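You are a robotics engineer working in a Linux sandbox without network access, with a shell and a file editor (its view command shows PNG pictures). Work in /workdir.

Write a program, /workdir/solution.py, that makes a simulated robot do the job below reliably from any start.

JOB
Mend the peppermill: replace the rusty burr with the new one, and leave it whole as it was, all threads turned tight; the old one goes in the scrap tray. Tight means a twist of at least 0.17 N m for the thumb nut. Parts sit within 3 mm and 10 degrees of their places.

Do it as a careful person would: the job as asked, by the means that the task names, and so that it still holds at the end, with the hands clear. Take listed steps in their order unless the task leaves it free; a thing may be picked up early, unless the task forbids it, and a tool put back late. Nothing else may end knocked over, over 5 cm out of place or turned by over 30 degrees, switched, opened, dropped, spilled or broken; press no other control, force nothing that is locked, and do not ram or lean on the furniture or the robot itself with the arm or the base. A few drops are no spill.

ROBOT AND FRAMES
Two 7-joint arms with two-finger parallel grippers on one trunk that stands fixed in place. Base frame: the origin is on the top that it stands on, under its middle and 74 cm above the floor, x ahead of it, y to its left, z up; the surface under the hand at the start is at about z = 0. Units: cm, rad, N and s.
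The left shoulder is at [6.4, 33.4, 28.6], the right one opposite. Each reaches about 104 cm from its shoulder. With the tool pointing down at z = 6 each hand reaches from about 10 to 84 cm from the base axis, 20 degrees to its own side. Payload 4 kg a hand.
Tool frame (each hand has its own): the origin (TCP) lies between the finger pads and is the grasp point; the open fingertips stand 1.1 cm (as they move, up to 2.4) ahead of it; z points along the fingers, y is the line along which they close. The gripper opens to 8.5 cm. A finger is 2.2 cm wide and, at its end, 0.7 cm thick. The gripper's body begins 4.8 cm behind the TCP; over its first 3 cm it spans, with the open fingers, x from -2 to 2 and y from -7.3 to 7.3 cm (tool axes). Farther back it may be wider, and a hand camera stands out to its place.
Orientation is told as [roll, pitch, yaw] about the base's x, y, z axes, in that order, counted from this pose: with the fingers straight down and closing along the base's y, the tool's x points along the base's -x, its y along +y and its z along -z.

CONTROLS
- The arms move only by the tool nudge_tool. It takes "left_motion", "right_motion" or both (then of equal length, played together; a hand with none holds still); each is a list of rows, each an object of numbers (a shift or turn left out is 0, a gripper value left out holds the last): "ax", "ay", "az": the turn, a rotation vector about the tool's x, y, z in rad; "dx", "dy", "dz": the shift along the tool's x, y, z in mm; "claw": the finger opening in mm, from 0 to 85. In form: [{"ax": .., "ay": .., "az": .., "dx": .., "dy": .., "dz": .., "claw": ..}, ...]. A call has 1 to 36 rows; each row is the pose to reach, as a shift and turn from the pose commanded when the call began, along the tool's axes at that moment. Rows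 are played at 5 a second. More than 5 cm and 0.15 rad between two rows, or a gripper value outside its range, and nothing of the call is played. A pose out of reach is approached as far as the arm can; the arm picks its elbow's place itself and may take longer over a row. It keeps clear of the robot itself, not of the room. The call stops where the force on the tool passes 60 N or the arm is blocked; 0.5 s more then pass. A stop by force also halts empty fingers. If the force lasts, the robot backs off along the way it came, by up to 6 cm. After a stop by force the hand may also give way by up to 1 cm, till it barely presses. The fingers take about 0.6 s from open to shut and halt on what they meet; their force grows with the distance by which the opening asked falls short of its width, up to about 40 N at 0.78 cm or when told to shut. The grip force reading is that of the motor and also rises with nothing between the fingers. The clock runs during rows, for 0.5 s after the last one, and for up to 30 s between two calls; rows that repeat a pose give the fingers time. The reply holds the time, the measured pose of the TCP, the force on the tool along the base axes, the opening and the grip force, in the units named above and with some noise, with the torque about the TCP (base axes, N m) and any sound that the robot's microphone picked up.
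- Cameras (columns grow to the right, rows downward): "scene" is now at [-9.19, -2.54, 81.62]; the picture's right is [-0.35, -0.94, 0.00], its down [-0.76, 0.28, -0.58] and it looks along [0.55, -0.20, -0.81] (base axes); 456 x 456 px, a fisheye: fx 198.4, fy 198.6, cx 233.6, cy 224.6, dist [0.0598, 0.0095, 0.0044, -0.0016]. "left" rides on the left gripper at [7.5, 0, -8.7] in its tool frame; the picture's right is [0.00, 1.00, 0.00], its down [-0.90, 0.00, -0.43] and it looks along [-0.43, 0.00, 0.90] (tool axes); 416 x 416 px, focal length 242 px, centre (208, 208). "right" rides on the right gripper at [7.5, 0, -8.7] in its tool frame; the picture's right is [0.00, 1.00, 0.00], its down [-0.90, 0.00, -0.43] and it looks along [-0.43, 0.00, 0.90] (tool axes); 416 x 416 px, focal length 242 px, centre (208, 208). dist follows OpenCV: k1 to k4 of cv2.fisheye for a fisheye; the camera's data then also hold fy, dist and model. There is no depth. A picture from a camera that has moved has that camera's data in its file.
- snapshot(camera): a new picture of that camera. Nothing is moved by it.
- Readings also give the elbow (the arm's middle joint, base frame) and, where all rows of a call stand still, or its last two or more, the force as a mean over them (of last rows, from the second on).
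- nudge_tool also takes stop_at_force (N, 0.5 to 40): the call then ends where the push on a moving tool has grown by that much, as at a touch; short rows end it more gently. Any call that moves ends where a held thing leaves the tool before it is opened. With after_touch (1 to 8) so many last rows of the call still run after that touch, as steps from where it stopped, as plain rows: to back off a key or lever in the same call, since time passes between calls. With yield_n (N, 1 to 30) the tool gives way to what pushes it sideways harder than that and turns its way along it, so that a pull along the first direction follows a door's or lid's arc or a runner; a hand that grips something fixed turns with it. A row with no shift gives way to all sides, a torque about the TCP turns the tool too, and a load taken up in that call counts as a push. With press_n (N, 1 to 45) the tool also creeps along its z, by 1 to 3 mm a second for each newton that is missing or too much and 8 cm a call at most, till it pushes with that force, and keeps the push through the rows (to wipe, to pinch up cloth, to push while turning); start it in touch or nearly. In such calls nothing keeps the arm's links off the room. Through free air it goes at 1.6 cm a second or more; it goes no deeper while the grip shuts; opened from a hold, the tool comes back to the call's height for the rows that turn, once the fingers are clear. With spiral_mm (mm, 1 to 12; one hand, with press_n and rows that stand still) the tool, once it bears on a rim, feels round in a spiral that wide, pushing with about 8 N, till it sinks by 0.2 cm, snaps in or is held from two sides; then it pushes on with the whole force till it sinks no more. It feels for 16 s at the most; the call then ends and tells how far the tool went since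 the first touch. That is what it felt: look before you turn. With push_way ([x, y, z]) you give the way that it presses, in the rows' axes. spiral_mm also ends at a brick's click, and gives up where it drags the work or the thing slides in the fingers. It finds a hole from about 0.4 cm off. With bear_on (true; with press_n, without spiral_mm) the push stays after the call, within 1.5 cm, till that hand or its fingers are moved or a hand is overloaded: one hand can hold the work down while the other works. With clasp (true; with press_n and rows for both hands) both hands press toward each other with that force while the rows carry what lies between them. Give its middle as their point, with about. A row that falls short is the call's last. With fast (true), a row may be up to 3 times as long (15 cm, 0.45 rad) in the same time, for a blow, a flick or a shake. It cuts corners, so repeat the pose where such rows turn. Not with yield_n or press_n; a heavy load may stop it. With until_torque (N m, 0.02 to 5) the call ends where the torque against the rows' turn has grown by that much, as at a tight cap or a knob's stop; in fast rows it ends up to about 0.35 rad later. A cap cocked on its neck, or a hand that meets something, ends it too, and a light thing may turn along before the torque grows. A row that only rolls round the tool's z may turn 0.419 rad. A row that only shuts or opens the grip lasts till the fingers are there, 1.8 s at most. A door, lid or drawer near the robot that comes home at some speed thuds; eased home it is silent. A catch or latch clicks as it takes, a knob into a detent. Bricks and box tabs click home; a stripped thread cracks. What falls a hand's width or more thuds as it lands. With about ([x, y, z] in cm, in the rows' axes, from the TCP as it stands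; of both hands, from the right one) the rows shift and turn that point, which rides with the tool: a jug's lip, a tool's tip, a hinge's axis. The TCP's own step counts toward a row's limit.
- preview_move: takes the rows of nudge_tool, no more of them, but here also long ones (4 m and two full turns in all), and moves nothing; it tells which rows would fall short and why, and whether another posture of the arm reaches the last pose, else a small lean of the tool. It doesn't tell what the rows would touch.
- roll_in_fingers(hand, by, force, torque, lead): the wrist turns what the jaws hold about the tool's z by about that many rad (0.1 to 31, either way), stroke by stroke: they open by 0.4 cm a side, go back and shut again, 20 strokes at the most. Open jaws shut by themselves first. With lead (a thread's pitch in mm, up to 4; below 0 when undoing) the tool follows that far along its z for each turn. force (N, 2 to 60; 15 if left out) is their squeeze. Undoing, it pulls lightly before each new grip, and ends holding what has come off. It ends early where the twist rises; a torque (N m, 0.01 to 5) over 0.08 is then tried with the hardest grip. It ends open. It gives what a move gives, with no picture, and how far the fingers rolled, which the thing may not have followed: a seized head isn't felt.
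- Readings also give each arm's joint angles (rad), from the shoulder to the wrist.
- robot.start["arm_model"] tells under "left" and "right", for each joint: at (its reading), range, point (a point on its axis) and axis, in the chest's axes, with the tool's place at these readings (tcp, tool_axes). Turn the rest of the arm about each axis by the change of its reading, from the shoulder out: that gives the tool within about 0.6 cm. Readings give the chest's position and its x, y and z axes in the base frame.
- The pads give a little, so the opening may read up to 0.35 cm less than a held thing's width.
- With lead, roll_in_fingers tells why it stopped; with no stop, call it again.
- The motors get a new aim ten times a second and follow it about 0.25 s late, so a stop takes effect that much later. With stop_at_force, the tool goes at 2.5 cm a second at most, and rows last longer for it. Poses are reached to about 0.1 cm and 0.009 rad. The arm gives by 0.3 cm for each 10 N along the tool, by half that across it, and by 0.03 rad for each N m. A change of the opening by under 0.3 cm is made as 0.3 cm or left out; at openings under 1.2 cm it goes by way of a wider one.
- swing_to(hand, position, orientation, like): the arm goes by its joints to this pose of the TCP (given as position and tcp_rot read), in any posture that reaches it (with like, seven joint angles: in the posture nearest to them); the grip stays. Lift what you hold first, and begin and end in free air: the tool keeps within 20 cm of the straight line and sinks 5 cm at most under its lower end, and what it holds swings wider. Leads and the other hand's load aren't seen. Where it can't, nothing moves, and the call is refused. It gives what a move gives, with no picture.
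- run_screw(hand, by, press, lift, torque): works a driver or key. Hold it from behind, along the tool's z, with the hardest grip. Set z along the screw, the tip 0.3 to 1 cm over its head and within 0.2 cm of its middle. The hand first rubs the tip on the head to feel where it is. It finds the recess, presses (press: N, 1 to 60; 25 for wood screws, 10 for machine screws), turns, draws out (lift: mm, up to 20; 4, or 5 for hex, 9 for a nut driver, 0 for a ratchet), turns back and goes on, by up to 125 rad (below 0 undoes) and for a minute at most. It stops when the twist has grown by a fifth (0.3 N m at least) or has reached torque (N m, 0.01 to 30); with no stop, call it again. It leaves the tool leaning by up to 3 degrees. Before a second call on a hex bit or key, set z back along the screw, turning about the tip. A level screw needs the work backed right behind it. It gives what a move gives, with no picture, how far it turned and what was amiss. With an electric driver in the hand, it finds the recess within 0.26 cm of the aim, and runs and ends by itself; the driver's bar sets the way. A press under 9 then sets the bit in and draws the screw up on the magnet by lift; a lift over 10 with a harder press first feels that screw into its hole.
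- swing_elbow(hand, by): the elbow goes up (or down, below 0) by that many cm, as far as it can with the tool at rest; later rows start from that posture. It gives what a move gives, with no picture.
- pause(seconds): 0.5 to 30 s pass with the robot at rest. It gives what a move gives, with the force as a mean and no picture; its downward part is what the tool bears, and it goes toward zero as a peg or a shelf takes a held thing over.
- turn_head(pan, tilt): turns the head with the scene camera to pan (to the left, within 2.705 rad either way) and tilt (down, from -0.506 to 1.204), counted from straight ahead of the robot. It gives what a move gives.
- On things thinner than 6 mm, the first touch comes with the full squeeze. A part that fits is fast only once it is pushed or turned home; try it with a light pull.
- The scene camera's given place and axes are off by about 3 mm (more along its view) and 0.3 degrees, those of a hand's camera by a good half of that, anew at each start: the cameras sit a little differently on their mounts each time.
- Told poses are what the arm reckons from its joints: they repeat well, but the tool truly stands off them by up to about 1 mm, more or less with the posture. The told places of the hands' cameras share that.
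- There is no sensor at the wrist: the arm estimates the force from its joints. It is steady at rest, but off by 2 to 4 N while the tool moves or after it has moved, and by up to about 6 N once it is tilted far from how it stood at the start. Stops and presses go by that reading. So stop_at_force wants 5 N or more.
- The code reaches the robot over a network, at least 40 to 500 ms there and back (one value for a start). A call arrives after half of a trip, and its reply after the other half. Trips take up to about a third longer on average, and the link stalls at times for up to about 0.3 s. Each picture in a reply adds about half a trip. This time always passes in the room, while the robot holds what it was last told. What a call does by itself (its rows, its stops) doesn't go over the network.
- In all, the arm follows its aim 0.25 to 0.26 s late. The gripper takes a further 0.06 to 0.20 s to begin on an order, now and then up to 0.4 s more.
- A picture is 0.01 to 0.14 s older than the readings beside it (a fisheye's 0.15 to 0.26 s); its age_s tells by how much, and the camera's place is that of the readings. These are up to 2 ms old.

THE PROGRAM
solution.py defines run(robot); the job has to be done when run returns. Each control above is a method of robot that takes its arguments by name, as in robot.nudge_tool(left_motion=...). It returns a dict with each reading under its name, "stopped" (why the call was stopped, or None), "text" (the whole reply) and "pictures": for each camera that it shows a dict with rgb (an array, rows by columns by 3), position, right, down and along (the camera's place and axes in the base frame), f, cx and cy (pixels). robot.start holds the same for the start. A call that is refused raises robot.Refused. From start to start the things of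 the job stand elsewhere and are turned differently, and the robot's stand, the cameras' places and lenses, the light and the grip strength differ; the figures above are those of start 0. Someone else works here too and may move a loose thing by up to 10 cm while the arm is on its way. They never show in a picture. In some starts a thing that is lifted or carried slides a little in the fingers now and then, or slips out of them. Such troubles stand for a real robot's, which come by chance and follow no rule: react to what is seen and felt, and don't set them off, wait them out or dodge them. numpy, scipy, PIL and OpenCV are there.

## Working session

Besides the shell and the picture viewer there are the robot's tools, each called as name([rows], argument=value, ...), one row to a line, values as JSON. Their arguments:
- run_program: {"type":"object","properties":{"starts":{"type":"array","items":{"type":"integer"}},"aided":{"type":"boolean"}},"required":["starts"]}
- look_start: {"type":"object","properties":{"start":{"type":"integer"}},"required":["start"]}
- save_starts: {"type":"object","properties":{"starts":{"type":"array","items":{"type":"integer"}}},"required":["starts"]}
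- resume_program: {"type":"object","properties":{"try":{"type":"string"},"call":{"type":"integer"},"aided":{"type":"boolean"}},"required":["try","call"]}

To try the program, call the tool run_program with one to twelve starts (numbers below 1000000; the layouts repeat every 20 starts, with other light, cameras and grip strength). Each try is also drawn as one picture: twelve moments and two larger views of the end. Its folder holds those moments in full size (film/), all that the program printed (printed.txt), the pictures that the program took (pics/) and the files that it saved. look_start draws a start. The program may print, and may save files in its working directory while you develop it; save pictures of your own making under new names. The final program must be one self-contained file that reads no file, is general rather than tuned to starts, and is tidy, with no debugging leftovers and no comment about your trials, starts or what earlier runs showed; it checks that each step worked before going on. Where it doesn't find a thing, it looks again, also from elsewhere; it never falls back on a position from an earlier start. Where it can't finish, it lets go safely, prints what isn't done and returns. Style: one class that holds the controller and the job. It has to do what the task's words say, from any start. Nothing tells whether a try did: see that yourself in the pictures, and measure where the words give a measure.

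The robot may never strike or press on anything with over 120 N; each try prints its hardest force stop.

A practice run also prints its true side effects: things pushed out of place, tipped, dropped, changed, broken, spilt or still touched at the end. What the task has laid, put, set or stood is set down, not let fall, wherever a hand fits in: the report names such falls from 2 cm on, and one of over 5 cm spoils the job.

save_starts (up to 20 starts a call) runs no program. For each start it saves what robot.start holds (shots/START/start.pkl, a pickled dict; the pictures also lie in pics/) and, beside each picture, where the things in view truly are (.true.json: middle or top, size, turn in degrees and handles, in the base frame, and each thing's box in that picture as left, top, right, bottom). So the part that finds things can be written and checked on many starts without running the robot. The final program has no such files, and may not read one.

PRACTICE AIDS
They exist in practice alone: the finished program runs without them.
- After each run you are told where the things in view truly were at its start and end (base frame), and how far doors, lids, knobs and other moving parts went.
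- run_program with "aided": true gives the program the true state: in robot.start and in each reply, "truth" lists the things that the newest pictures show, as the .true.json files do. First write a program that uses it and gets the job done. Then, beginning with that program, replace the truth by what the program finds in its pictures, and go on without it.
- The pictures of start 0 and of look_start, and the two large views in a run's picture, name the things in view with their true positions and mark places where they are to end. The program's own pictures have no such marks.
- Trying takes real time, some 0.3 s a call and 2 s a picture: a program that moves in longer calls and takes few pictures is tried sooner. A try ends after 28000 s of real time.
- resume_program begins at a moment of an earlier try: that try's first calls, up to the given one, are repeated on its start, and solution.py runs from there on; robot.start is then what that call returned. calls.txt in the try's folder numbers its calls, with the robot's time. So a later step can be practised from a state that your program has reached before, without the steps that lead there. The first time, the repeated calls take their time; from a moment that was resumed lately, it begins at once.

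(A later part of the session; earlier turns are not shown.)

run_program(starts=[2000,2002,2003,2004,2005,2006,2007,2008,2009,2013,2017,2018], aided=false)

```text
start 2000: the program ran to its end; ended at 577 s after 321 calls; force stops 0; side effects: none; picture: runs/050_start2000/film.png
truly, at the start (base frame, cm): new burr middle [63.1, -22.2, 1.4], turned 57.0 degrees; mill barrel middle [50.0, -21.0, 12.0], turned 0.0 degrees; domed cover middle [50.0, -21.0, 16.9], turned 0.0 degrees; mill crank middle [53.7, -21.0, 20.4], turned 0.0 degrees; thumb nut middle [50.0, -21.0, 20.8], turned 0.0 degrees; mill scrap top [82.2, -15.2, 0.4], turned 19.0 degrees; leaflet middle [30.4, 6.5, 13.3], turned -8.0 degrees
truly, at the end (base frame, cm): mill barrel middle [50.1, -21.0, 12.0], turned 2.0 degrees; domed cover middle [50.1, -21.0, 16.9], turned -2.0 degrees; mill crank middle [53.8, -21.0, 20.3], turned -1.0 degrees; mill scrap top [82.3, -15.2, 0.4], turned 19.0 degrees; white pizza box left front ear middle [24.6, 47.5, 0.2], turned to -0.0 degrees (shut 90.0, open 0.0); white pizza box left side middle [36.8, 47.6, 0.2], turned to 0.0 degrees (shut 90.0, open 0.0); white pizza box front wall middle [24.8, 36.0, 0.2], turned to -0.0 degrees (shut 90.0, open 0.0); white pizza box middle [36.8, 36.0, 0.2], turned -90.0 degrees; white pizza box wall top middle [22.0, 36.0, 0.2], turned to -0.0 degrees (shut 90.0, open 0.0); white pizza box inner wall middle [19.3, 36.0, 0.2], turned to 0.0 degrees (shut 90.0, open 0.0); white pizza box left back ear middle [48.9, 47.5, 0.2], turned to 0.0 degrees (shut 90.0, open 0.0)
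truly, parts that move: white pizza box right back ear turns from 90 (shut) to 0 (open) degrees: 0 at the start, 0 to 0 on the way, 0 at the end; white pizza box right side turns from 90 (shut) to 0 (open) degrees: 0 at the start, 0 to 0 on the way, 0 at the end; white pizza box right lid wing turns from 90 (shut) to 0 (open) degrees: 0 at the start, 0 to 0 on the way, 0 at the end; white pizza box back wall turns from 90 (shut) to 0 (open) degrees: -0 at the start, -0 to -0 on the way, -0 at the end; white pizza box lid turns from 90 (shut) to 0 (open) degrees: 0 at the start, 0 to 0 on the way, 0 at the end; white pizza box left back ear turns from 90 (shut) to 0 (open) degrees: 0 at the start, 0 to 0 on the way, 0 at the end; white pizza box left lid wing turns from 90 (shut) to 0 (open) degrees: 0 at the start, 0 to 0 on the way, 0 at the end; white pizza box left side turns from 90 (shut) to 0 (open) degrees: 0 at the start, 0 to 0 on the way, 0 at the end
The mill has its new burr and is tight again; the rusty burr is in the scrap tray.

start 2002: the program ran to its end; ended at 671 s after 335 calls; force stops 0; side effects: none; picture: runs/050_start2002/film.png
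truly, at the start (base frame, cm): new burr middle [50.2, 50.6, 1.4], turned 23.0 degrees; mill barrel middle [55.0, 36.0, 12.0], turned 180.0 degrees; domed cover middle [55.0, 36.0, 16.9], turned 180.0 degrees; mill crank middle [51.3, 36.0, 20.4], turned 180.0 degrees; thumb nut middle [55.0, 36.0, 20.8], turned -180.0 degrees; mill scrap top [38.1, 41.3, 0.4], turned -53.0 degrees; leaflet middle [29.0, 10.9, 13.3], turned 0.0 degrees; scrap tray middle [38.1, 41.3, 1.1], turned -53.0 degrees; pepper mill base middle [55.0, 36.0, 10.3], turned 180.0 degrees
truly, at the end (base frame, cm): mill barrel middle [55.1, 36.1, 12.0], turned 180.0 degrees; domed cover middle [55.0, 36.1, 16.9], turned 179.0 degrees; mill crank middle [51.3, 36.1, 20.3], turned 178.0 degrees; thumb nut middle [55.0, 36.0, 20.8], turned -81.0 degrees; rusty burr middle [37.7, 41.3, 1.8], turned 180.0 degrees; mill scrap top [38.1, 41.3, 0.4], turned -53.0 degrees; scrap tray middle [38.1, 41.3, 1.1], turned -53.0 degrees
truly, parts that move: white pizza box right lid wing turns from 90 (shut) to 0 (open) degrees: 0 at the start, 0 to 0 on the way, 0 at the end; white pizza box lid turns from 90 (shut) to 0 (open) degrees: 0 at the start, 0 to 0 on the way, 0 at the end; white pizza box lid flap turns from 90 (shut) to 0 (open) degrees: 0 at the start, 0 to 0 on the way, 0 at the end; white pizza box right back ear turns from 90 (shut) to 0 (open) degrees: 0 at the start, 0 to 0 on the way, 0 at the end; white pizza box back wall turns from 90 (shut) to 0 (open) degrees: -0 at the start, -0 to -0 on the way, -0 at the end; white pizza box left lid wing turns from 90 (shut) to 0 (open) degrees: 0 at the start, 0 to 0 on the way, 0 at the end; white pizza box left back ear turns from 90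 (shut) to 0 (open) degrees: 0 at the start, 0 to 0 on the way, 0 at the end; white pizza box left side turns from 90 (shut) to 0 (open) degrees: 0 at the start, 0 to 0 on the way, 0 at the end
The mill has its new burr and is tight again; the rusty burr is in the scrap tray.

start 2003: the program ran to its end; ended at 656 s after 333 calls; force stops 0; side effects: none; picture: runs/050_start2003/film.png
truly, at the start (base frame, cm): new burr middle [23.4, 41.1, 1.4], turned -25.0 degrees; mill barrel middle [55.0, 36.0, 12.0], turned 180.0 degrees; domed cover middle [55.0, 36.0, 16.9], turned 180.0 degrees; mill crank middle [51.3, 36.0, 20.4], turned 180.0 degrees; mill scrap top [37.0, 35.8, 0.4], turned -58.0 degrees; leaflet middle [29.0, 10.9, 13.3], turned 0.0 degrees; white pizza box right lid wing middle [44.2, -10.4, 0.2], turned to 0.0 degrees (shut 90.0, open 0.0); white pizza box right back ear middle [56.1, -9.5, 0.2], turned to 0.0 degrees (shut 90.0, open 0.0); scrap tray middle [37.0, 35.8, 1.1], turned -58.0 degrees; pepper mill base middle [55.0, 36.0, 10.3], turned 180.0 degrees; meat pide middle [19.5, -7.5, 2.1], turned 2.0 degrees; white pizza box right side middle [68.2, -9.4, 0.2], turned to 0.0 degrees (shut 90.0, open 0.0); white pizza box lid middle [44.5, -21.0, 0.2], turned to 0.0 degrees (shut 90.0, open 0.0)
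truly, at the end (base frame, cm): mill barrel middle [55.0, 35.9, 12.0], turned 23.0 degrees; domed cover middle [54.9, 36.0, 16.9], turned -180.0 degrees; mill crank middle [51.3, 36.0, 20.3], turned 179.0 degrees; thumb nut middle [55.0, 36.0, 20.8], turned -167.0 degrees; rusty burr middle [36.9, 35.6, 1.8], turned 157.0 degrees; mill scrap top [37.0, 35.8, 0.4], turned -58.0 degrees; scrap tray middle [37.0, 35.8, 1.1], turned -58.0 degrees
truly, parts that move: white pizza box right lid wing turns from 90 (shut) to 0 (open) degrees: 0 at the start, 0 to 0 on the way, 0 at the end; white pizza box right back ear turns from 90 (shut) to 0 (open) degrees: 0 at the start, 0 to 0 on the way, 0 at the end; white pizza box right side turns from 90 (shut) to 0 (open) degrees: 0 at the start, 0 to 0 on the way, 0 at the end; white pizza box lid turns from 90 (shut) to 0 (open) degrees: 0 at the start, 0 to 0 on the way, 0 at the end; white pizza box back wall turns from 90 (shut) to 0 (open) degrees: -0 at the start, -0 to -0 on the way, -0 at the end; white pizza box lid flap turns from 90 (shut) to 0 (open) degrees: 0 at the start, 0 to 0 on the way, 0 at the end; white pizza box left lid wing turns from 90 (shut) to 0 (open) degrees: 0 at the start, 0 to 0 on the way, 0 at the end; white pizza box left back ear turns from 90 (shut) to 0 (open) degrees: 0 at the start, 0 to 0 on the way, 0 at the end
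The mill has its new burr and is tight again; the rusty burr is in the scrap tray.

start 2004: the program ran to its end; ended at 587 s after 322 calls; force stops 0; side effects: none; picture: runs/050_start2004/film.png
truly, at the start (base frame, cm): new burr middle [58.7, -32.1, 1.4], turned -97.0 degrees; mill barrel middle [50.0, -21.0, 12.0], turned 0.0 degrees; domed cover middle [50.0, -21.0, 16.9], turned 0.0 degrees; mill crank middle [53.7, -21.0, 20.4], turned 0.0 degrees; thumb nut middle [50.0, -21.0, 20.8], turned 0.0 degrees; mill scrap top [79.6, -32.6, 0.4], turned 55.0 degrees; leaflet middle [29.4, 4.5, 13.3], turned -13.0 degrees; pepper mill base middle [50.0, -21.0, 10.3], turned 0.0 degrees
truly, at the end (base frame, cm): mill barrel middle [49.9, -21.0, 12.0], turned 1.0 degrees; domed cover middle [50.0, -21.0, 16.9], turned -1.0 degrees; mill crank middle [53.7, -21.1, 20.3], turned -2.0 degrees; mill scrap top [79.6, -32.6, 0.4], turned 55.0 degrees; white pizza box left front ear middle [24.6, 47.5, 0.2], turned to -0.0 degrees (shut 90.0, open 0.0); white pizza box left side middle [36.8, 47.6, 0.2], turned to 0.0 degrees (shut 90.0, open 0.0); white pizza box front wall middle [24.8, 36.0, 0.2], turned to -0.0 degrees (shut 90.0, open 0.0); white pizza box middle [36.8, 36.0, 0.2], turned -90.0 degrees; white pizza box wall top middle [22.0, 36.0, 0.2], turned to -0.0 degrees (shut 90.0, open 0.0); white pizza box inner wall middle [19.3, 36.0, 0.2], turned to 0.0 degrees (shut 90.0, open 0.0); white pizza box left back ear middle [48.9, 47.5, 0.2], turned to 0.0 degrees (shut 90.0, open 0.0)
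truly, parts that move: white pizza box right back ear turns from 90 (shut) to 0 (open) degrees: 0 at the start, 0 to 0 on the way, 0 at the end; white pizza box right side turns from 90 (shut) to 0 (open) degrees: 0 at the start, 0 to 0 on the way, 0 at the end; white pizza box right lid wing turns from 90 (shut) to 0 (open) degrees: 0 at the start, 0 to 0 on the way, 0 at the end; white pizza box right front ear turns from 90 (shut) to 0 (open) degrees: -0 at the start, -0 to -0 on the way, -0 at the end; white pizza box back wall turns from 90 (shut) to 0 (open) degrees: -0 at the start, -0 to -0 on the way, -0 at the end; white pizza box lid turns from 90 (shut) to 0 (open) degrees: 0 at the start, 0 to 0 on the way, 0 at the end; white pizza box left back ear turns from 90 (shut) to 0 (open) degrees: 0 at the start, 0 to 0 on the way, 0 at the end; white pizza box left lid wing turns from 90 (shut) to 0 (open) degrees: 0 at the start, 0 to 0 on the way, 0 at the end
The mill has its new burr and is tight again; the rusty burr is in the scrap tray.

start 2005: the program ran to its end; ended at 612 s after 321 calls; force stops 0; side effects: none; picture: runs/050_start2005/film.png
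truly, at the start (base frame, cm): new burr middle [68.6, -7.9, 1.4], turned -82.0 degrees; mill barrel middle [55.0, -16.0, 12.0], turned 0.0 degrees; domed cover middle [55.0, -16.0, 16.9], turned 0.0 degrees; mill crank middle [58.7, -16.0, 20.4], turned 0.0 degrees; thumb nut middle [55.0, -16.0, 20.8], turned 0.0 degrees; mill scrap top [89.1, -12.9, 0.4], turned -29.0 degrees; leaflet middle [32.9, 5.7, 13.3], turned 6.0 degrees
truly, at the end (base frame, cm): mill barrel middle [55.0, -16.0, 12.0], turned 1.0 degrees; domed cover middle [55.0, -16.0, 16.9], turned 0.0 degrees; mill crank middle [58.7, -16.0, 20.3], turned -1.0 degrees; mill scrap top [89.1, -12.8, 0.4], turned -29.0 degrees; white pizza box left front ear middle [29.6, 52.6, 0.2], turned to -0.0 degrees (shut 90.0, open 0.0); white pizza box front wall middle [29.8, 41.0, 0.2], turned to -0.0 degrees (shut 90.0, open 0.0); white pizza box wall top middle [27.0, 41.0, 0.2], turned to -0.0 degrees (shut 90.0, open 0.0); white pizza box inner wall middle [24.3, 41.0, 0.2], turned to 0.0 degrees (shut 90.0, open 0.0); white pizza box left side middle [41.8, 52.6, 0.2], turned to 0.0 degrees (shut 90.0, open 0.0); white pizza box middle [41.8, 41.0, 0.2], turned -90.0 degrees; white pizza box right front ear middle [29.6, 29.4, 0.2], turned to -0.0 degrees (shut 90.0, open 0.0)
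truly, parts that move: white pizza box right side turns from 90 (shut) to 0 (open) degrees: 0 at the start, 0 to 0 on the way, 0 at the end; white pizza box right back ear turns from 90 (shut) to 0 (open) degrees: 0 at the start, 0 to 0 on the way, 0 at the end; white pizza box right front ear turns from 90 (shut) to 0 (open) degrees: -0 at the start, -0 to -0 on the way, -0 at the end; white pizza box back wall turns from 90 (shut) to 0 (open) degrees: -0 at the start, -0 to -0 on the way, -0 at the end; white pizza box right lid wing turns from 90 (shut) to 0 (open) degrees: 0 at the start, 0 to 0 on the way, 0 at the end; white pizza box lid turns from 90 (shut) to 0 (open) degrees: 0 at the start, 0 to 0 on the way, 0 at the end; white pizza box left back ear turns from 90 (shut) to 0 (open) degrees: 0 at the start, 0 to 0 on the way, 0 at the end; white pizza box front wall turns from 90 (shut) to 0 (open) degrees: -0 at the start, -0 to -0 on the way, -0 at the end
The mill has its new burr and is tight again; the rusty burr is in the scrap tray.

start 2006: the program ran to its end; ended at 590 s after 321 calls; force stops 0; side effects: none; picture: runs/050_start2006/film.png
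truly, at the start (base frame, cm): new burr middle [64.8, -28.2, 1.4], turned 81.0 degrees; mill barrel middle [55.0, -16.0, 12.0], turned 0.0 degrees; domed cover middle [55.0, -16.0, 16.9], turned 0.0 degrees; mill crank middle [58.7, -16.0, 20.4], turned 0.0 degrees; thumb nut middle [55.0, -16.0, 20.8], turned 0.0 degrees; mill scrap top [82.1, -26.7, 0.4], turned 26.0 degrees; leaflet middle [32.2, 9.1, 13.3], turned -7.0 degrees; pepper mill base middle [55.0, -16.0, 10.3], turned 0.0 degrees
truly, at the end (base frame, cm): mill barrel middle [54.9, -16.0, 12.0], turned -1.0 degrees; domed cover middle [55.0, -16.0, 16.9], turned 1.0 degrees; mill crank middle [58.7, -16.1, 20.3], turned -1.0 degrees; mill scrap top [82.2, -26.7, 0.4], turned 26.0 degrees; white pizza box left front ear middle [29.6, 52.5, 0.2], turned to -0.0 degrees (shut 90.0, open 0.0); white pizza box front wall middle [29.8, 41.0, 0.2], turned to -0.0 degrees (shut 90.0, open 0.0); white pizza box wall top middle [27.0, 41.0, 0.2], turned to -0.0 degrees (shut 90.0, open 0.0); white pizza box inner wall middle [24.3, 41.0, 0.2], turned to 0.0 degrees (shut 90.0, open 0.0); white pizza box left side middle [41.8, 52.6, 0.2], turned to 0.0 degrees (shut 90.0, open 0.0); white pizza box middle [41.8, 41.0, 0.2], turned -90.0 degrees; white pizza box right front ear middle [29.6, 29.4, 0.2], turned to -0.0 degrees (shut 90.0, open 0.0)
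truly, parts that move: white pizza box right side turns from 90 (shut) to 0 (open) degrees: 0 at the start, 0 to 0 on the way, 0 at the end; white pizza box right back ear turns from 90 (shut) to 0 (open) degrees: 0 at the start, 0 to 0 on the way, 0 at the end; white pizza box right front ear turns from 90 (shut) to 0 (open) degrees: -0 at the start, -0 to -0 on the way, -0 at the end; white pizza box right lid wing turns from 90 (shut) to 0 (open) degrees: 0 at the start, 0 to 0 on the way, 0 at the end; white pizza box back wall turns from 90 (shut) to 0 (open) degrees: -0 at the start, -0 to -0 on the way, -0 at the end; white pizza box lid turns from 90 (shut) to 0 (open) degrees: 0 at the start, 0 to 0 on the way, 0 at the end; white pizza box left back ear turns from 90 (shut) to 0 (open) degrees: 0 at the start, 0 to 0 on the way, 0 at the end; white pizza box front wall turns from 90 (shut) to 0 (open) degrees: -0 at the start, -0 to -0 on the way, -0 at the end
The mill has its new burr and is tight again; the rusty burr is in the scrap tray.

start 2007: the program ran to its end; ended at 625 s after 364 calls; force stops 0; side effects: none; picture: runs/050_start2007/film.png
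truly, at the start (base frame, cm): new burr middle [12.7, -7.5, 1.4], turned 166.0 degrees; mill barrel middle [14.0, 5.0, 12.0], turned -90.0 degrees; domed cover middle [14.0, 5.0, 16.9], turned -90.0 degrees; mill crank middle [14.0, 1.3, 20.4], turned -90.0 degrees; thumb nut middle [14.0, 5.0, 20.8], turned -90.0 degrees; mill scrap top [5.6, -18.4, 0.4], turned 85.0 degrees; leaflet middle [39.1, -21.0, 13.3], turned 90.0 degrees; leaflet middle [35.6, 31.0, 13.3], turned -101.0 degrees; meat pide middle [57.5, -30.5, 2.1], turned 92.0 degrees; white pizza box right lid wing middle [60.4, -5.8, 0.2], turned to 0.0 degrees (shut 90.0, open 0.0); spinach pide middle [65.0, -30.5, 2.1], turned 88.0 degrees
truly, at the end (base frame, cm): new burr middle [14.0, 5.1, 10.1], turned -157.0 degrees; mill barrel middle [14.0, 5.2, 12.0], turned -90.0 degrees; domed cover middle [14.0, 5.1, 16.9], turned -90.0 degrees; mill crank middle [14.0, 1.4, 20.3], turned -91.0 degrees; thumb nut middle [14.0, 5.1, 20.8], turned -118.0 degrees; rusty burr middle [5.7, -18.8, 1.8], turned -20.0 degrees; mill scrap top [5.6, -18.4, 0.4], turned 85.0 degrees; leaflet middle [35.6, 31.0, 13.3], turned -101.0 degrees; leaflet middle [39.1, -21.0, 13.3], turned 90.0 degrees
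truly, parts that move: white pizza box right lid wing turns from 90 (shut) to 0 (open) degrees: 0 at the start, 0 to 0 on the way, 0 at the end; white pizza box right side turns from 90 (shut) to 0 (open) degrees: 0 at the start, 0 to 0 on the way, 0 at the end; white pizza box right front ear turns from 90 (shut) to 0 (open) degrees: -0 at the start, -0 to -0 on the way, -0 at the end; white pizza box right back ear turns from 90 (shut) to 0 (open) degrees: 0 at the start, 0 to 0 on the way, 0 at the end; white pizza box front wall turns from 90 (shut) to 0 (open) degrees: -0 at the start, -0 to -0 on the way, -0 at the end; white pizza box wall top turns from 90 (shut) to 0 (open) degrees: -0 at the start, -0 to -0 on the way, -0 at the end; white pizza box inner wall turns from 90 (shut) to 0 (open) degrees: 0 at the start, 0 to 0 on the way, 0 at the end
The mill has its new burr and is tight again; the rusty burr is in the scrap tray.

start 2008: the program ran to its end; ended at 668 s after 364 calls; force stops 0; side effects: none; picture: runs/050_start2008/film.png
truly, at the start (base frame, cm): new burr middle [71.0, -25.4, 1.4], turned -71.0 degrees; mill barrel middle [55.0, -16.0, 12.0], turned 0.0 degrees; domed cover middle [55.0, -16.0, 16.9], turned 0.0 degrees; mill crank middle [58.7, -16.0, 20.4], turned 0.0 degrees; thumb nut middle [55.0, -16.0, 20.8], turned 0.0 degrees; mill scrap top [85.5, -20.6, 0.4], turned 35.0 degrees; leaflet middle [35.4, 10.4, 13.3], turned -1.0 degrees; white pizza box right side middle [41.8, 29.4, 0.2], turned to 0.0 degrees (shut 90.0, open 0.0); pepper mill base middle [55.0, -16.0, 10.3], turned 0.0 degrees; white pizza box right back ear middle [53.9, 29.4, 0.2], turned to 0.0 degrees (shut 90.0, open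 0.0); white pizza box right front ear middle [29.6, 29.4, 0.2], turned to -0.0 degrees (shut 90.0, open 0.0); leaflet middle [81.0, 9.1, 13.3], turned 180.0 degrees
truly, at the end (base frame, cm): mill barrel middle [55.0, -16.0, 12.0], turned 0.0 degrees; domed cover middle [55.0, -16.0, 16.9], turned -4.0 degrees; mill crank middle [58.7, -16.0, 20.3], turned -1.0 degrees; white pizza box left front ear middle [29.6, 52.5, 0.2], turned to -0.0 degrees (shut 90.0, open 0.0); white pizza box front wall middle [29.8, 41.0, 0.2], turned to -0.0 degrees (shut 90.0, open 0.0); white pizza box wall top middle [27.0, 41.0, 0.2], turned to -0.0 degrees (shut 90.0, open 0.0); white pizza box inner wall middle [24.3, 41.0, 0.2], turned to 0.0 degrees (shut 90.0, open 0.0); white pizza box left side middle [41.8, 52.6, 0.2], turned to 0.0 degrees (shut 90.0, open 0.0); white pizza box middle [41.8, 41.0, 0.2], turned -90.0 degrees; white pizza box right front ear middle [29.6, 29.4, 0.2], turned to -0.0 degrees (shut 90.0, open 0.0)
truly, parts that move: white pizza box right side turns from 90 (shut) to 0 (open) degrees: 0 at the start, 0 to 0 on the way, 0 at the end; white pizza box right back ear turns from 90 (shut) to 0 (open) degrees: 0 at the start, 0 to 0 on the way, 0 at the end; white pizza box right front ear turns from 90 (shut) to 0 (open) degrees: -0 at the start, -0 to -0 on the way, -0 at the end; white pizza box right lid wing turns from 90 (shut) to 0 (open) degrees: 0 at the start, 0 to 0 on the way, 0 at the end; white pizza box back wall turns from 90 (shut) to 0 (open) degrees: -0 at the start, -0 to -0 on the way, -0 at the end; white pizza box lid turns from 90 (shut) to 0 (open) degrees: 0 at the start, 0 to 0 on the way, 0 at the end; white pizza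 box left back ear turns from 90 (shut) to 0 (open) degrees: 0 at the start, 0 to 0 on the way, 0 at the end; white pizza box front wall turns from 90 (shut) to 0 (open) degrees: -0 at the start, -0 to -0 on the way, -0 at the end
The mill has its new burr and is tight again; the rusty burr is in the scrap tray.

start 2009: the program ran to its end; ended at 608 s after 317 calls; force stops 0; side effects: none; picture: runs/050_start2009/film.png
truly, at the start (base frame, cm): new burr middle [22.3, 42.7, 1.4], turned -37.0 degrees; mill barrel middle [55.0, 36.0, 12.0], turned 180.0 degrees; domed cover middle [55.0, 36.0, 16.9], turned 180.0 degrees; mill crank middle [51.3, 36.0, 20.4], turned 180.0 degrees; thumb nut middle [55.0, 36.0, 20.8], turned -180.0 degrees; mill scrap top [31.4, 37.9, 0.4], turned -178.0 degrees; leaflet middle [29.0, 10.9, 13.3], turned 0.0 degrees; scrap tray middle [31.4, 37.9, 1.1], turned -178.0 degrees; pepper mill base middle [55.0, 36.0, 10.3], turned 180.0 degrees
truly, at the end (base frame, cm): mill barrel middle [55.1, 36.0, 12.0], turned -179.0 degrees; domed cover middle [55.1, 36.0, 16.9], turned 179.0 degrees; mill crank middle [51.3, 36.1, 20.3], turned 178.0 degrees; thumb nut middle [55.0, 36.0, 20.8], turned -153.0 degrees; rusty burr middle [31.0, 37.9, 1.8], turned 135.0 degrees; mill scrap top [31.4, 37.9, 0.4], turned -178.0 degrees; scrap tray middle [31.4, 37.9, 1.1], turned -178.0 degrees
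truly, parts that move: white pizza box right lid wing turns from 90 (shut) to 0 (open) degrees: 0 at the start, 0 to 0 on the way, 0 at the end; white pizza box lid turns from 90 (shut) to 0 (open) degrees: 0 at the start, 0 to 0 on the way, 0 at the end; white pizza box lid flap turns from 90 (shut) to 0 (open) degrees: 0 at the start, 0 to 0 on the way, 0 at the end; white pizza box right back ear turns from 90 (shut) to 0 (open) degrees: 0 at the start, 0 to 0 on the way, 0 at the end; white pizza box back wall turns from 90 (shut) to 0 (open) degrees: -0 at the start, -0 to -0 on the way, -0 at the end; white pizza box left lid wing turns from 90 (shut) to 0 (open) degrees: 0 at the start, 0 to 0 on the way, 0 at the end; white pizza box left back ear turns from 90 (shut) to 0 (open) degrees: 0 at the start, 0 to 0 on the way, 0 at the end; white pizza box left side turns from 90 (shut) to 0 (open) degrees: 0 at the start, 0 to 0 on the way, 0 at the end
The mill has its new burr and is tight again; the rusty burr is in the scrap tray.

start 2013: the program ran to its end; ended at 657 s after 323 calls; force stops 0; side effects: none; picture: runs/050_start2013/film.png
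truly, at the start (base frame, cm): new burr middle [40.7, 38.0, 1.4], turned 81.0 degrees; mill barrel middle [55.0, 36.0, 12.0], turned -180.0 degrees; domed cover middle [55.0, 36.0, 16.9], turned -180.0 degrees; mill crank middle [51.3, 36.0, 20.4], turned -180.0 degrees; mill scrap top [33.6, 52.3, 0.4], turned 108.0 degrees; leaflet middle [29.0, 10.9, 13.3], turned 0.0 degrees; white pizza box right lid wing middle [44.2, -10.4, 0.2], turned to 0.0 degrees (shut 90.0, open 0.0); scrap tray middle [33.6, 52.3, 1.1], turned 108.0 degrees; white pizza box right back ear middle [56.2, -9.4, 0.2], turned to 0.0 degrees (shut 90.0, open 0.0); pepper mill base middle [55.0, 36.0, 10.3], turned -180.0 degrees; white pizza box lid middle [44.6, -21.0, 0.2], turned to 0.0 degrees (shut 90.0, open 0.0)
truly, at the end (base frame, cm): mill barrel middle [55.1, 36.1, 12.0], turned -179.0 degrees; domed cover middle [55.1, 36.1, 16.9], turned -179.0 degrees; mill crank middle [51.4, 36.1, 20.3], turned 178.0 degrees; thumb nut middle [55.1, 36.0, 20.8], turned -157.0 degrees; rusty burr middle [33.4, 52.3, 1.8], turned 135.0 degrees; mill scrap top [33.6, 52.3, 0.4], turned 108.0 degrees; scrap tray middle [33.6, 52.3, 1.1], turned 108.0 degrees
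truly, parts that move: white pizza box right lid wing turns from 90 (shut) to 0 (open) degrees: 0 at the start, 0 to 0 on the way, 0 at the end; white pizza box right back ear turns from 90 (shut) to 0 (open) degrees: 0 at the start, 0 to 0 on the way, 0 at the end; white pizza box lid turns from 90 (shut) to 0 (open) degrees: 0 at the start, 0 to 0 on the way, 0 at the end; white pizza box back wall turns from 90 (shut) to 0 (open) degrees: -0 at the start, -0 to -0 on the way, -0 at the end; white pizza box lid flap turns from 90 (shut) to 0 (open) degrees: 0 at the start, 0 to 0 on the way, 0 at the end; white pizza box left lid wing turns from 90 (shut) to 0 (open) degrees: 0 at the start, 0 to 0 on the way, 0 at the end; white pizza box right side turns from 90 (shut) to 0 (open) degrees: 0 at the start, 0 to 0 on the way, 0 at the end; white pizza box left back ear turns from 90 (shut) to 0 (open) degrees: 0 at the start, 0 to 0 on the way, 0 at the end
The mill has its new burr and is tight again; the rusty burr is in the scrap tray.

start 2017: the program ran to its end; ended at 588 s after 326 calls; force stops 0; side effects: none; picture: runs/050_start2017/film.png
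truly, at the start (base frame, cm): new burr middle [2.8, 10.2, 1.4], turned -61.0 degrees; mill barrel middle [14.0, 5.0, 12.0], turned -90.0 degrees; domed cover middle [14.0, 5.0, 16.9], turned -90.0 degrees; mill crank middle [14.0, 1.3, 20.4], turned -90.0 degrees; thumb nut middle [14.0, 5.0, 20.8], turned -90.0 degrees; mill scrap top [10.4, -13.0, 0.4], turned -175.0 degrees; leaflet middle [39.1, -21.0, 13.3], turned 90.0 degrees; leaflet middle [41.2, 36.4, 13.3], turned -94.0 degrees; pepper mill base middle [14.0, 5.0, 10.3], turned -90.0 degrees; white pizza box right lid wing middle [60.4, -5.8, 0.2], turned to 0.0 degrees (shut 90.0, open 0.0); scrap tray middle [10.4, -13.0, 1.1], turned -175.0 degrees; white pizza box right back ear middle [59.5, 6.1, 0.2], turned to 0.0 degrees (shut 90.0, open 0.0); meat pide middle [57.5, -30.5, 2.1], turned 92.0 degrees
truly, at the end (base frame, cm): new burr middle [14.0, 5.0, 10.1], turned -113.0 degrees; mill barrel middle [14.0, 5.0, 12.0], turned -90.0 degrees; domed cover middle [14.0, 5.0, 16.9], turned -81.0 degrees; mill crank middle [13.9, 1.3, 20.3], turned -92.0 degrees; thumb nut middle [14.0, 5.0, 20.8], turned 169.0 degrees; rusty burr middle [10.2, -13.2, 1.8], turned -68.0 degrees; mill scrap top [10.4, -13.0, 0.4], turned -175.0 degrees; leaflet middle [41.2, 36.4, 13.3], turned -94.0 degrees; leaflet middle [39.1, -21.0, 13.3], turned 90.0 degrees
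truly, parts that move: white pizza box right lid wing turns from 90 (shut) to 0 (open) degrees: 0 at the start, 0 to 0 on the way, 0 at the end; white pizza box right back ear turns from 90 (shut) to 0 (open) degrees: 0 at the start, 0 to 0 on the way, 0 at the end; white pizza box right front ear turns from 90 (shut) to 0 (open) degrees: -0 at the start, -0 to -0 on the way, -0 at the end; white pizza box right side turns from 90 (shut) to 0 (open) degrees: 0 at the start, 0 to 0 on the way, 0 at the end; white pizza box front wall turns from 90 (shut) to 0 (open) degrees: -0 at the start, -0 to -0 on the way, -0 at the end; white pizza box wall top turns from 90 (shut) to 0 (open) degrees: -0 at the start, -0 to -0 on the way, -0 at the end; white pizza box inner wall turns from 90 (shut) to 0 (open) degrees: 0 at the start, 0 to 0 on the way, 0 at the end; white pizza box back wall turns from 90 (shut) to 0 (open) degrees: -0 at the start, -0 to -0 on the way, -0 at the end
The mill has its new burr and is tight again; the rusty burr is in the scrap tray.

start 2018: the program ran to its end; ended at 651 s after 340 calls; force stops 0; side effects: none; picture: runs/050_start2018/film.png
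truly, at the start (base frame, cm): new burr middle [2.5, -21.7, 1.4], turned -130.0 degrees; mill barrel middle [14.0, 5.0, 12.0], turned -90.0 degrees; domed cover middle [14.0, 5.0, 16.9], turned -90.0 degrees; mill crank middle [14.0, 1.3, 20.4], turned -90.0 degrees; thumb nut middle [14.0, 5.0, 20.8], turned -90.0 degrees; mill scrap top [19.8, -9.6, 0.4], turned -50.0 degrees; leaflet middle [39.1, -21.0, 13.3], turned 90.0 degrees; leaflet middle [37.2, 25.5, 13.3], turned -74.0 degrees; scrap tray middle [19.8, -9.6, 1.1], turned -50.0 degrees; pepper mill base middle [14.0, 5.0, 10.3], turned -90.0 degrees
truly, at the end (base frame, cm): new burr middle [14.0, 5.1, 10.1], turned -44.0 degrees; mill barrel middle [13.9, 5.0, 12.0], turned -90.0 degrees; domed cover middle [13.9, 5.0, 16.9], turned -89.0 degrees; mill crank middle [13.9, 1.3, 20.3], turned -92.0 degrees; thumb nut middle [14.0, 5.0, 20.8], turned -114.0 degrees; rusty burr middle [20.4, -9.4, 1.8], turned -180.0 degrees; mill scrap top [19.8, -9.6, 0.4], turned -50.0 degrees; leaflet middle [37.2, 25.5, 13.3], turned -74.0 degrees; leaflet middle [39.1, -21.0, 13.3], turned 90.0 degrees
truly, parts that move: white pizza box right lid wing turns from 90 (shut) to 0 (open) degrees: 0 at the start, 0 to 0 on the way, 0 at the end; white pizza box right back ear turns from 90 (shut) to 0 (open) degrees: 0 at the start, 0 to 0 on the way, 0 at the end; white pizza box front wall turns from 90 (shut) to 0 (open) degrees: -0 at the start, -0 to -0 on the way, -0 at the end; white pizza box wall top turns from 90 (shut) to 0 (open) degrees: -0 at the start, -0 to -0 on the way, -0 at the end; white pizza box inner wall turns from 90 (shut) to 0 (open) degrees: 0 at the start, 0 to 0 on the way, 0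 at the end; white pizza box right front ear turns from 90 (shut) to 0 (open) degrees: -0 at the start, -0 to -0 on the way, -0 at the end; white pizza box right side turns from 90 (shut) to 0 (open) degrees: 0 at the start, 0 to 0 on the way, 0 at the end
The mill has its new burr and is tight again; the rusty burr is in the scrap tray.
```

```bash
cd /workdir && cmp solution.py final_v2.py && echo same; wc -l solution.py; ls runs | tail -30; for d in runs/050_*; do echo "$d pauses=$(grep -c pause $d/calls.txt) calls=$(wc -l < $d/calls.txt)"; cat $d/printed.txt | tail -5; done
```

```text
same
1370 solution.py
040_start1007
040_start1008
041_start504
041_start506
041_start509
041_start511
041_start512
041_start513
041_start514
041_start516
042_start509
043_start509
044_start509
045_start509
046_start509
047_start509
048_start513
049_start513
050_start2000
050_start2002
050_start2003
050_start2004
050_start2005
050_start2006
050_start2007
050_start2008
050_start2009
050_start2013
050_start2017
050_start2018
runs/050_start2000 pauses=0 calls=321
The mill has its new burr and is tight again; the rusty burr is in the scrap tray.
runs/050_start2002 pauses=1 calls=335
The mill has its new burr and is tight again; the rusty burr is in the scrap tray.
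runs/050_start2003 pauses=1 calls=333
The mill has its new burr and is tight again; the rusty burr is in the scrap tray.
runs/050_start2004 pauses=0 calls=322
The mill has its new burr and is tight again; the rusty burr is in the scrap tray.
runs/050_start2005 pauses=0 calls=321
The mill has its new burr and is tight again; the rusty burr is in the scrap tray.
runs/050_start2006 pauses=0 calls=321
The mill has its new burr and is tight again; the rusty burr is in the scrap tray.
runs/050_start2007 pauses=0 calls=364
The mill has its new burr and is tight again; the rusty burr is in the scrap tray.
runs/050_start2008 pauses=2 calls=364
The mill has its new burr and is tight again; the rusty burr is in the scrap tray.
runs/050_start2009 pauses=0 calls=317
The mill has its new burr and is tight again; the rusty burr is in the scrap tray.
runs/050_start2013 pauses=0 calls=323
The mill has its new burr and is tight again; the rusty burr is in the scrap tray.
runs/050_start2017 pauses=0 calls=326
The mill has its new burr and is tight again; the rusty burr is in the scrap tray.
runs/050_start2018 pauses=0 calls=340
The mill has its new burr and is tight again; the rusty burr is in the scrap tray.
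```

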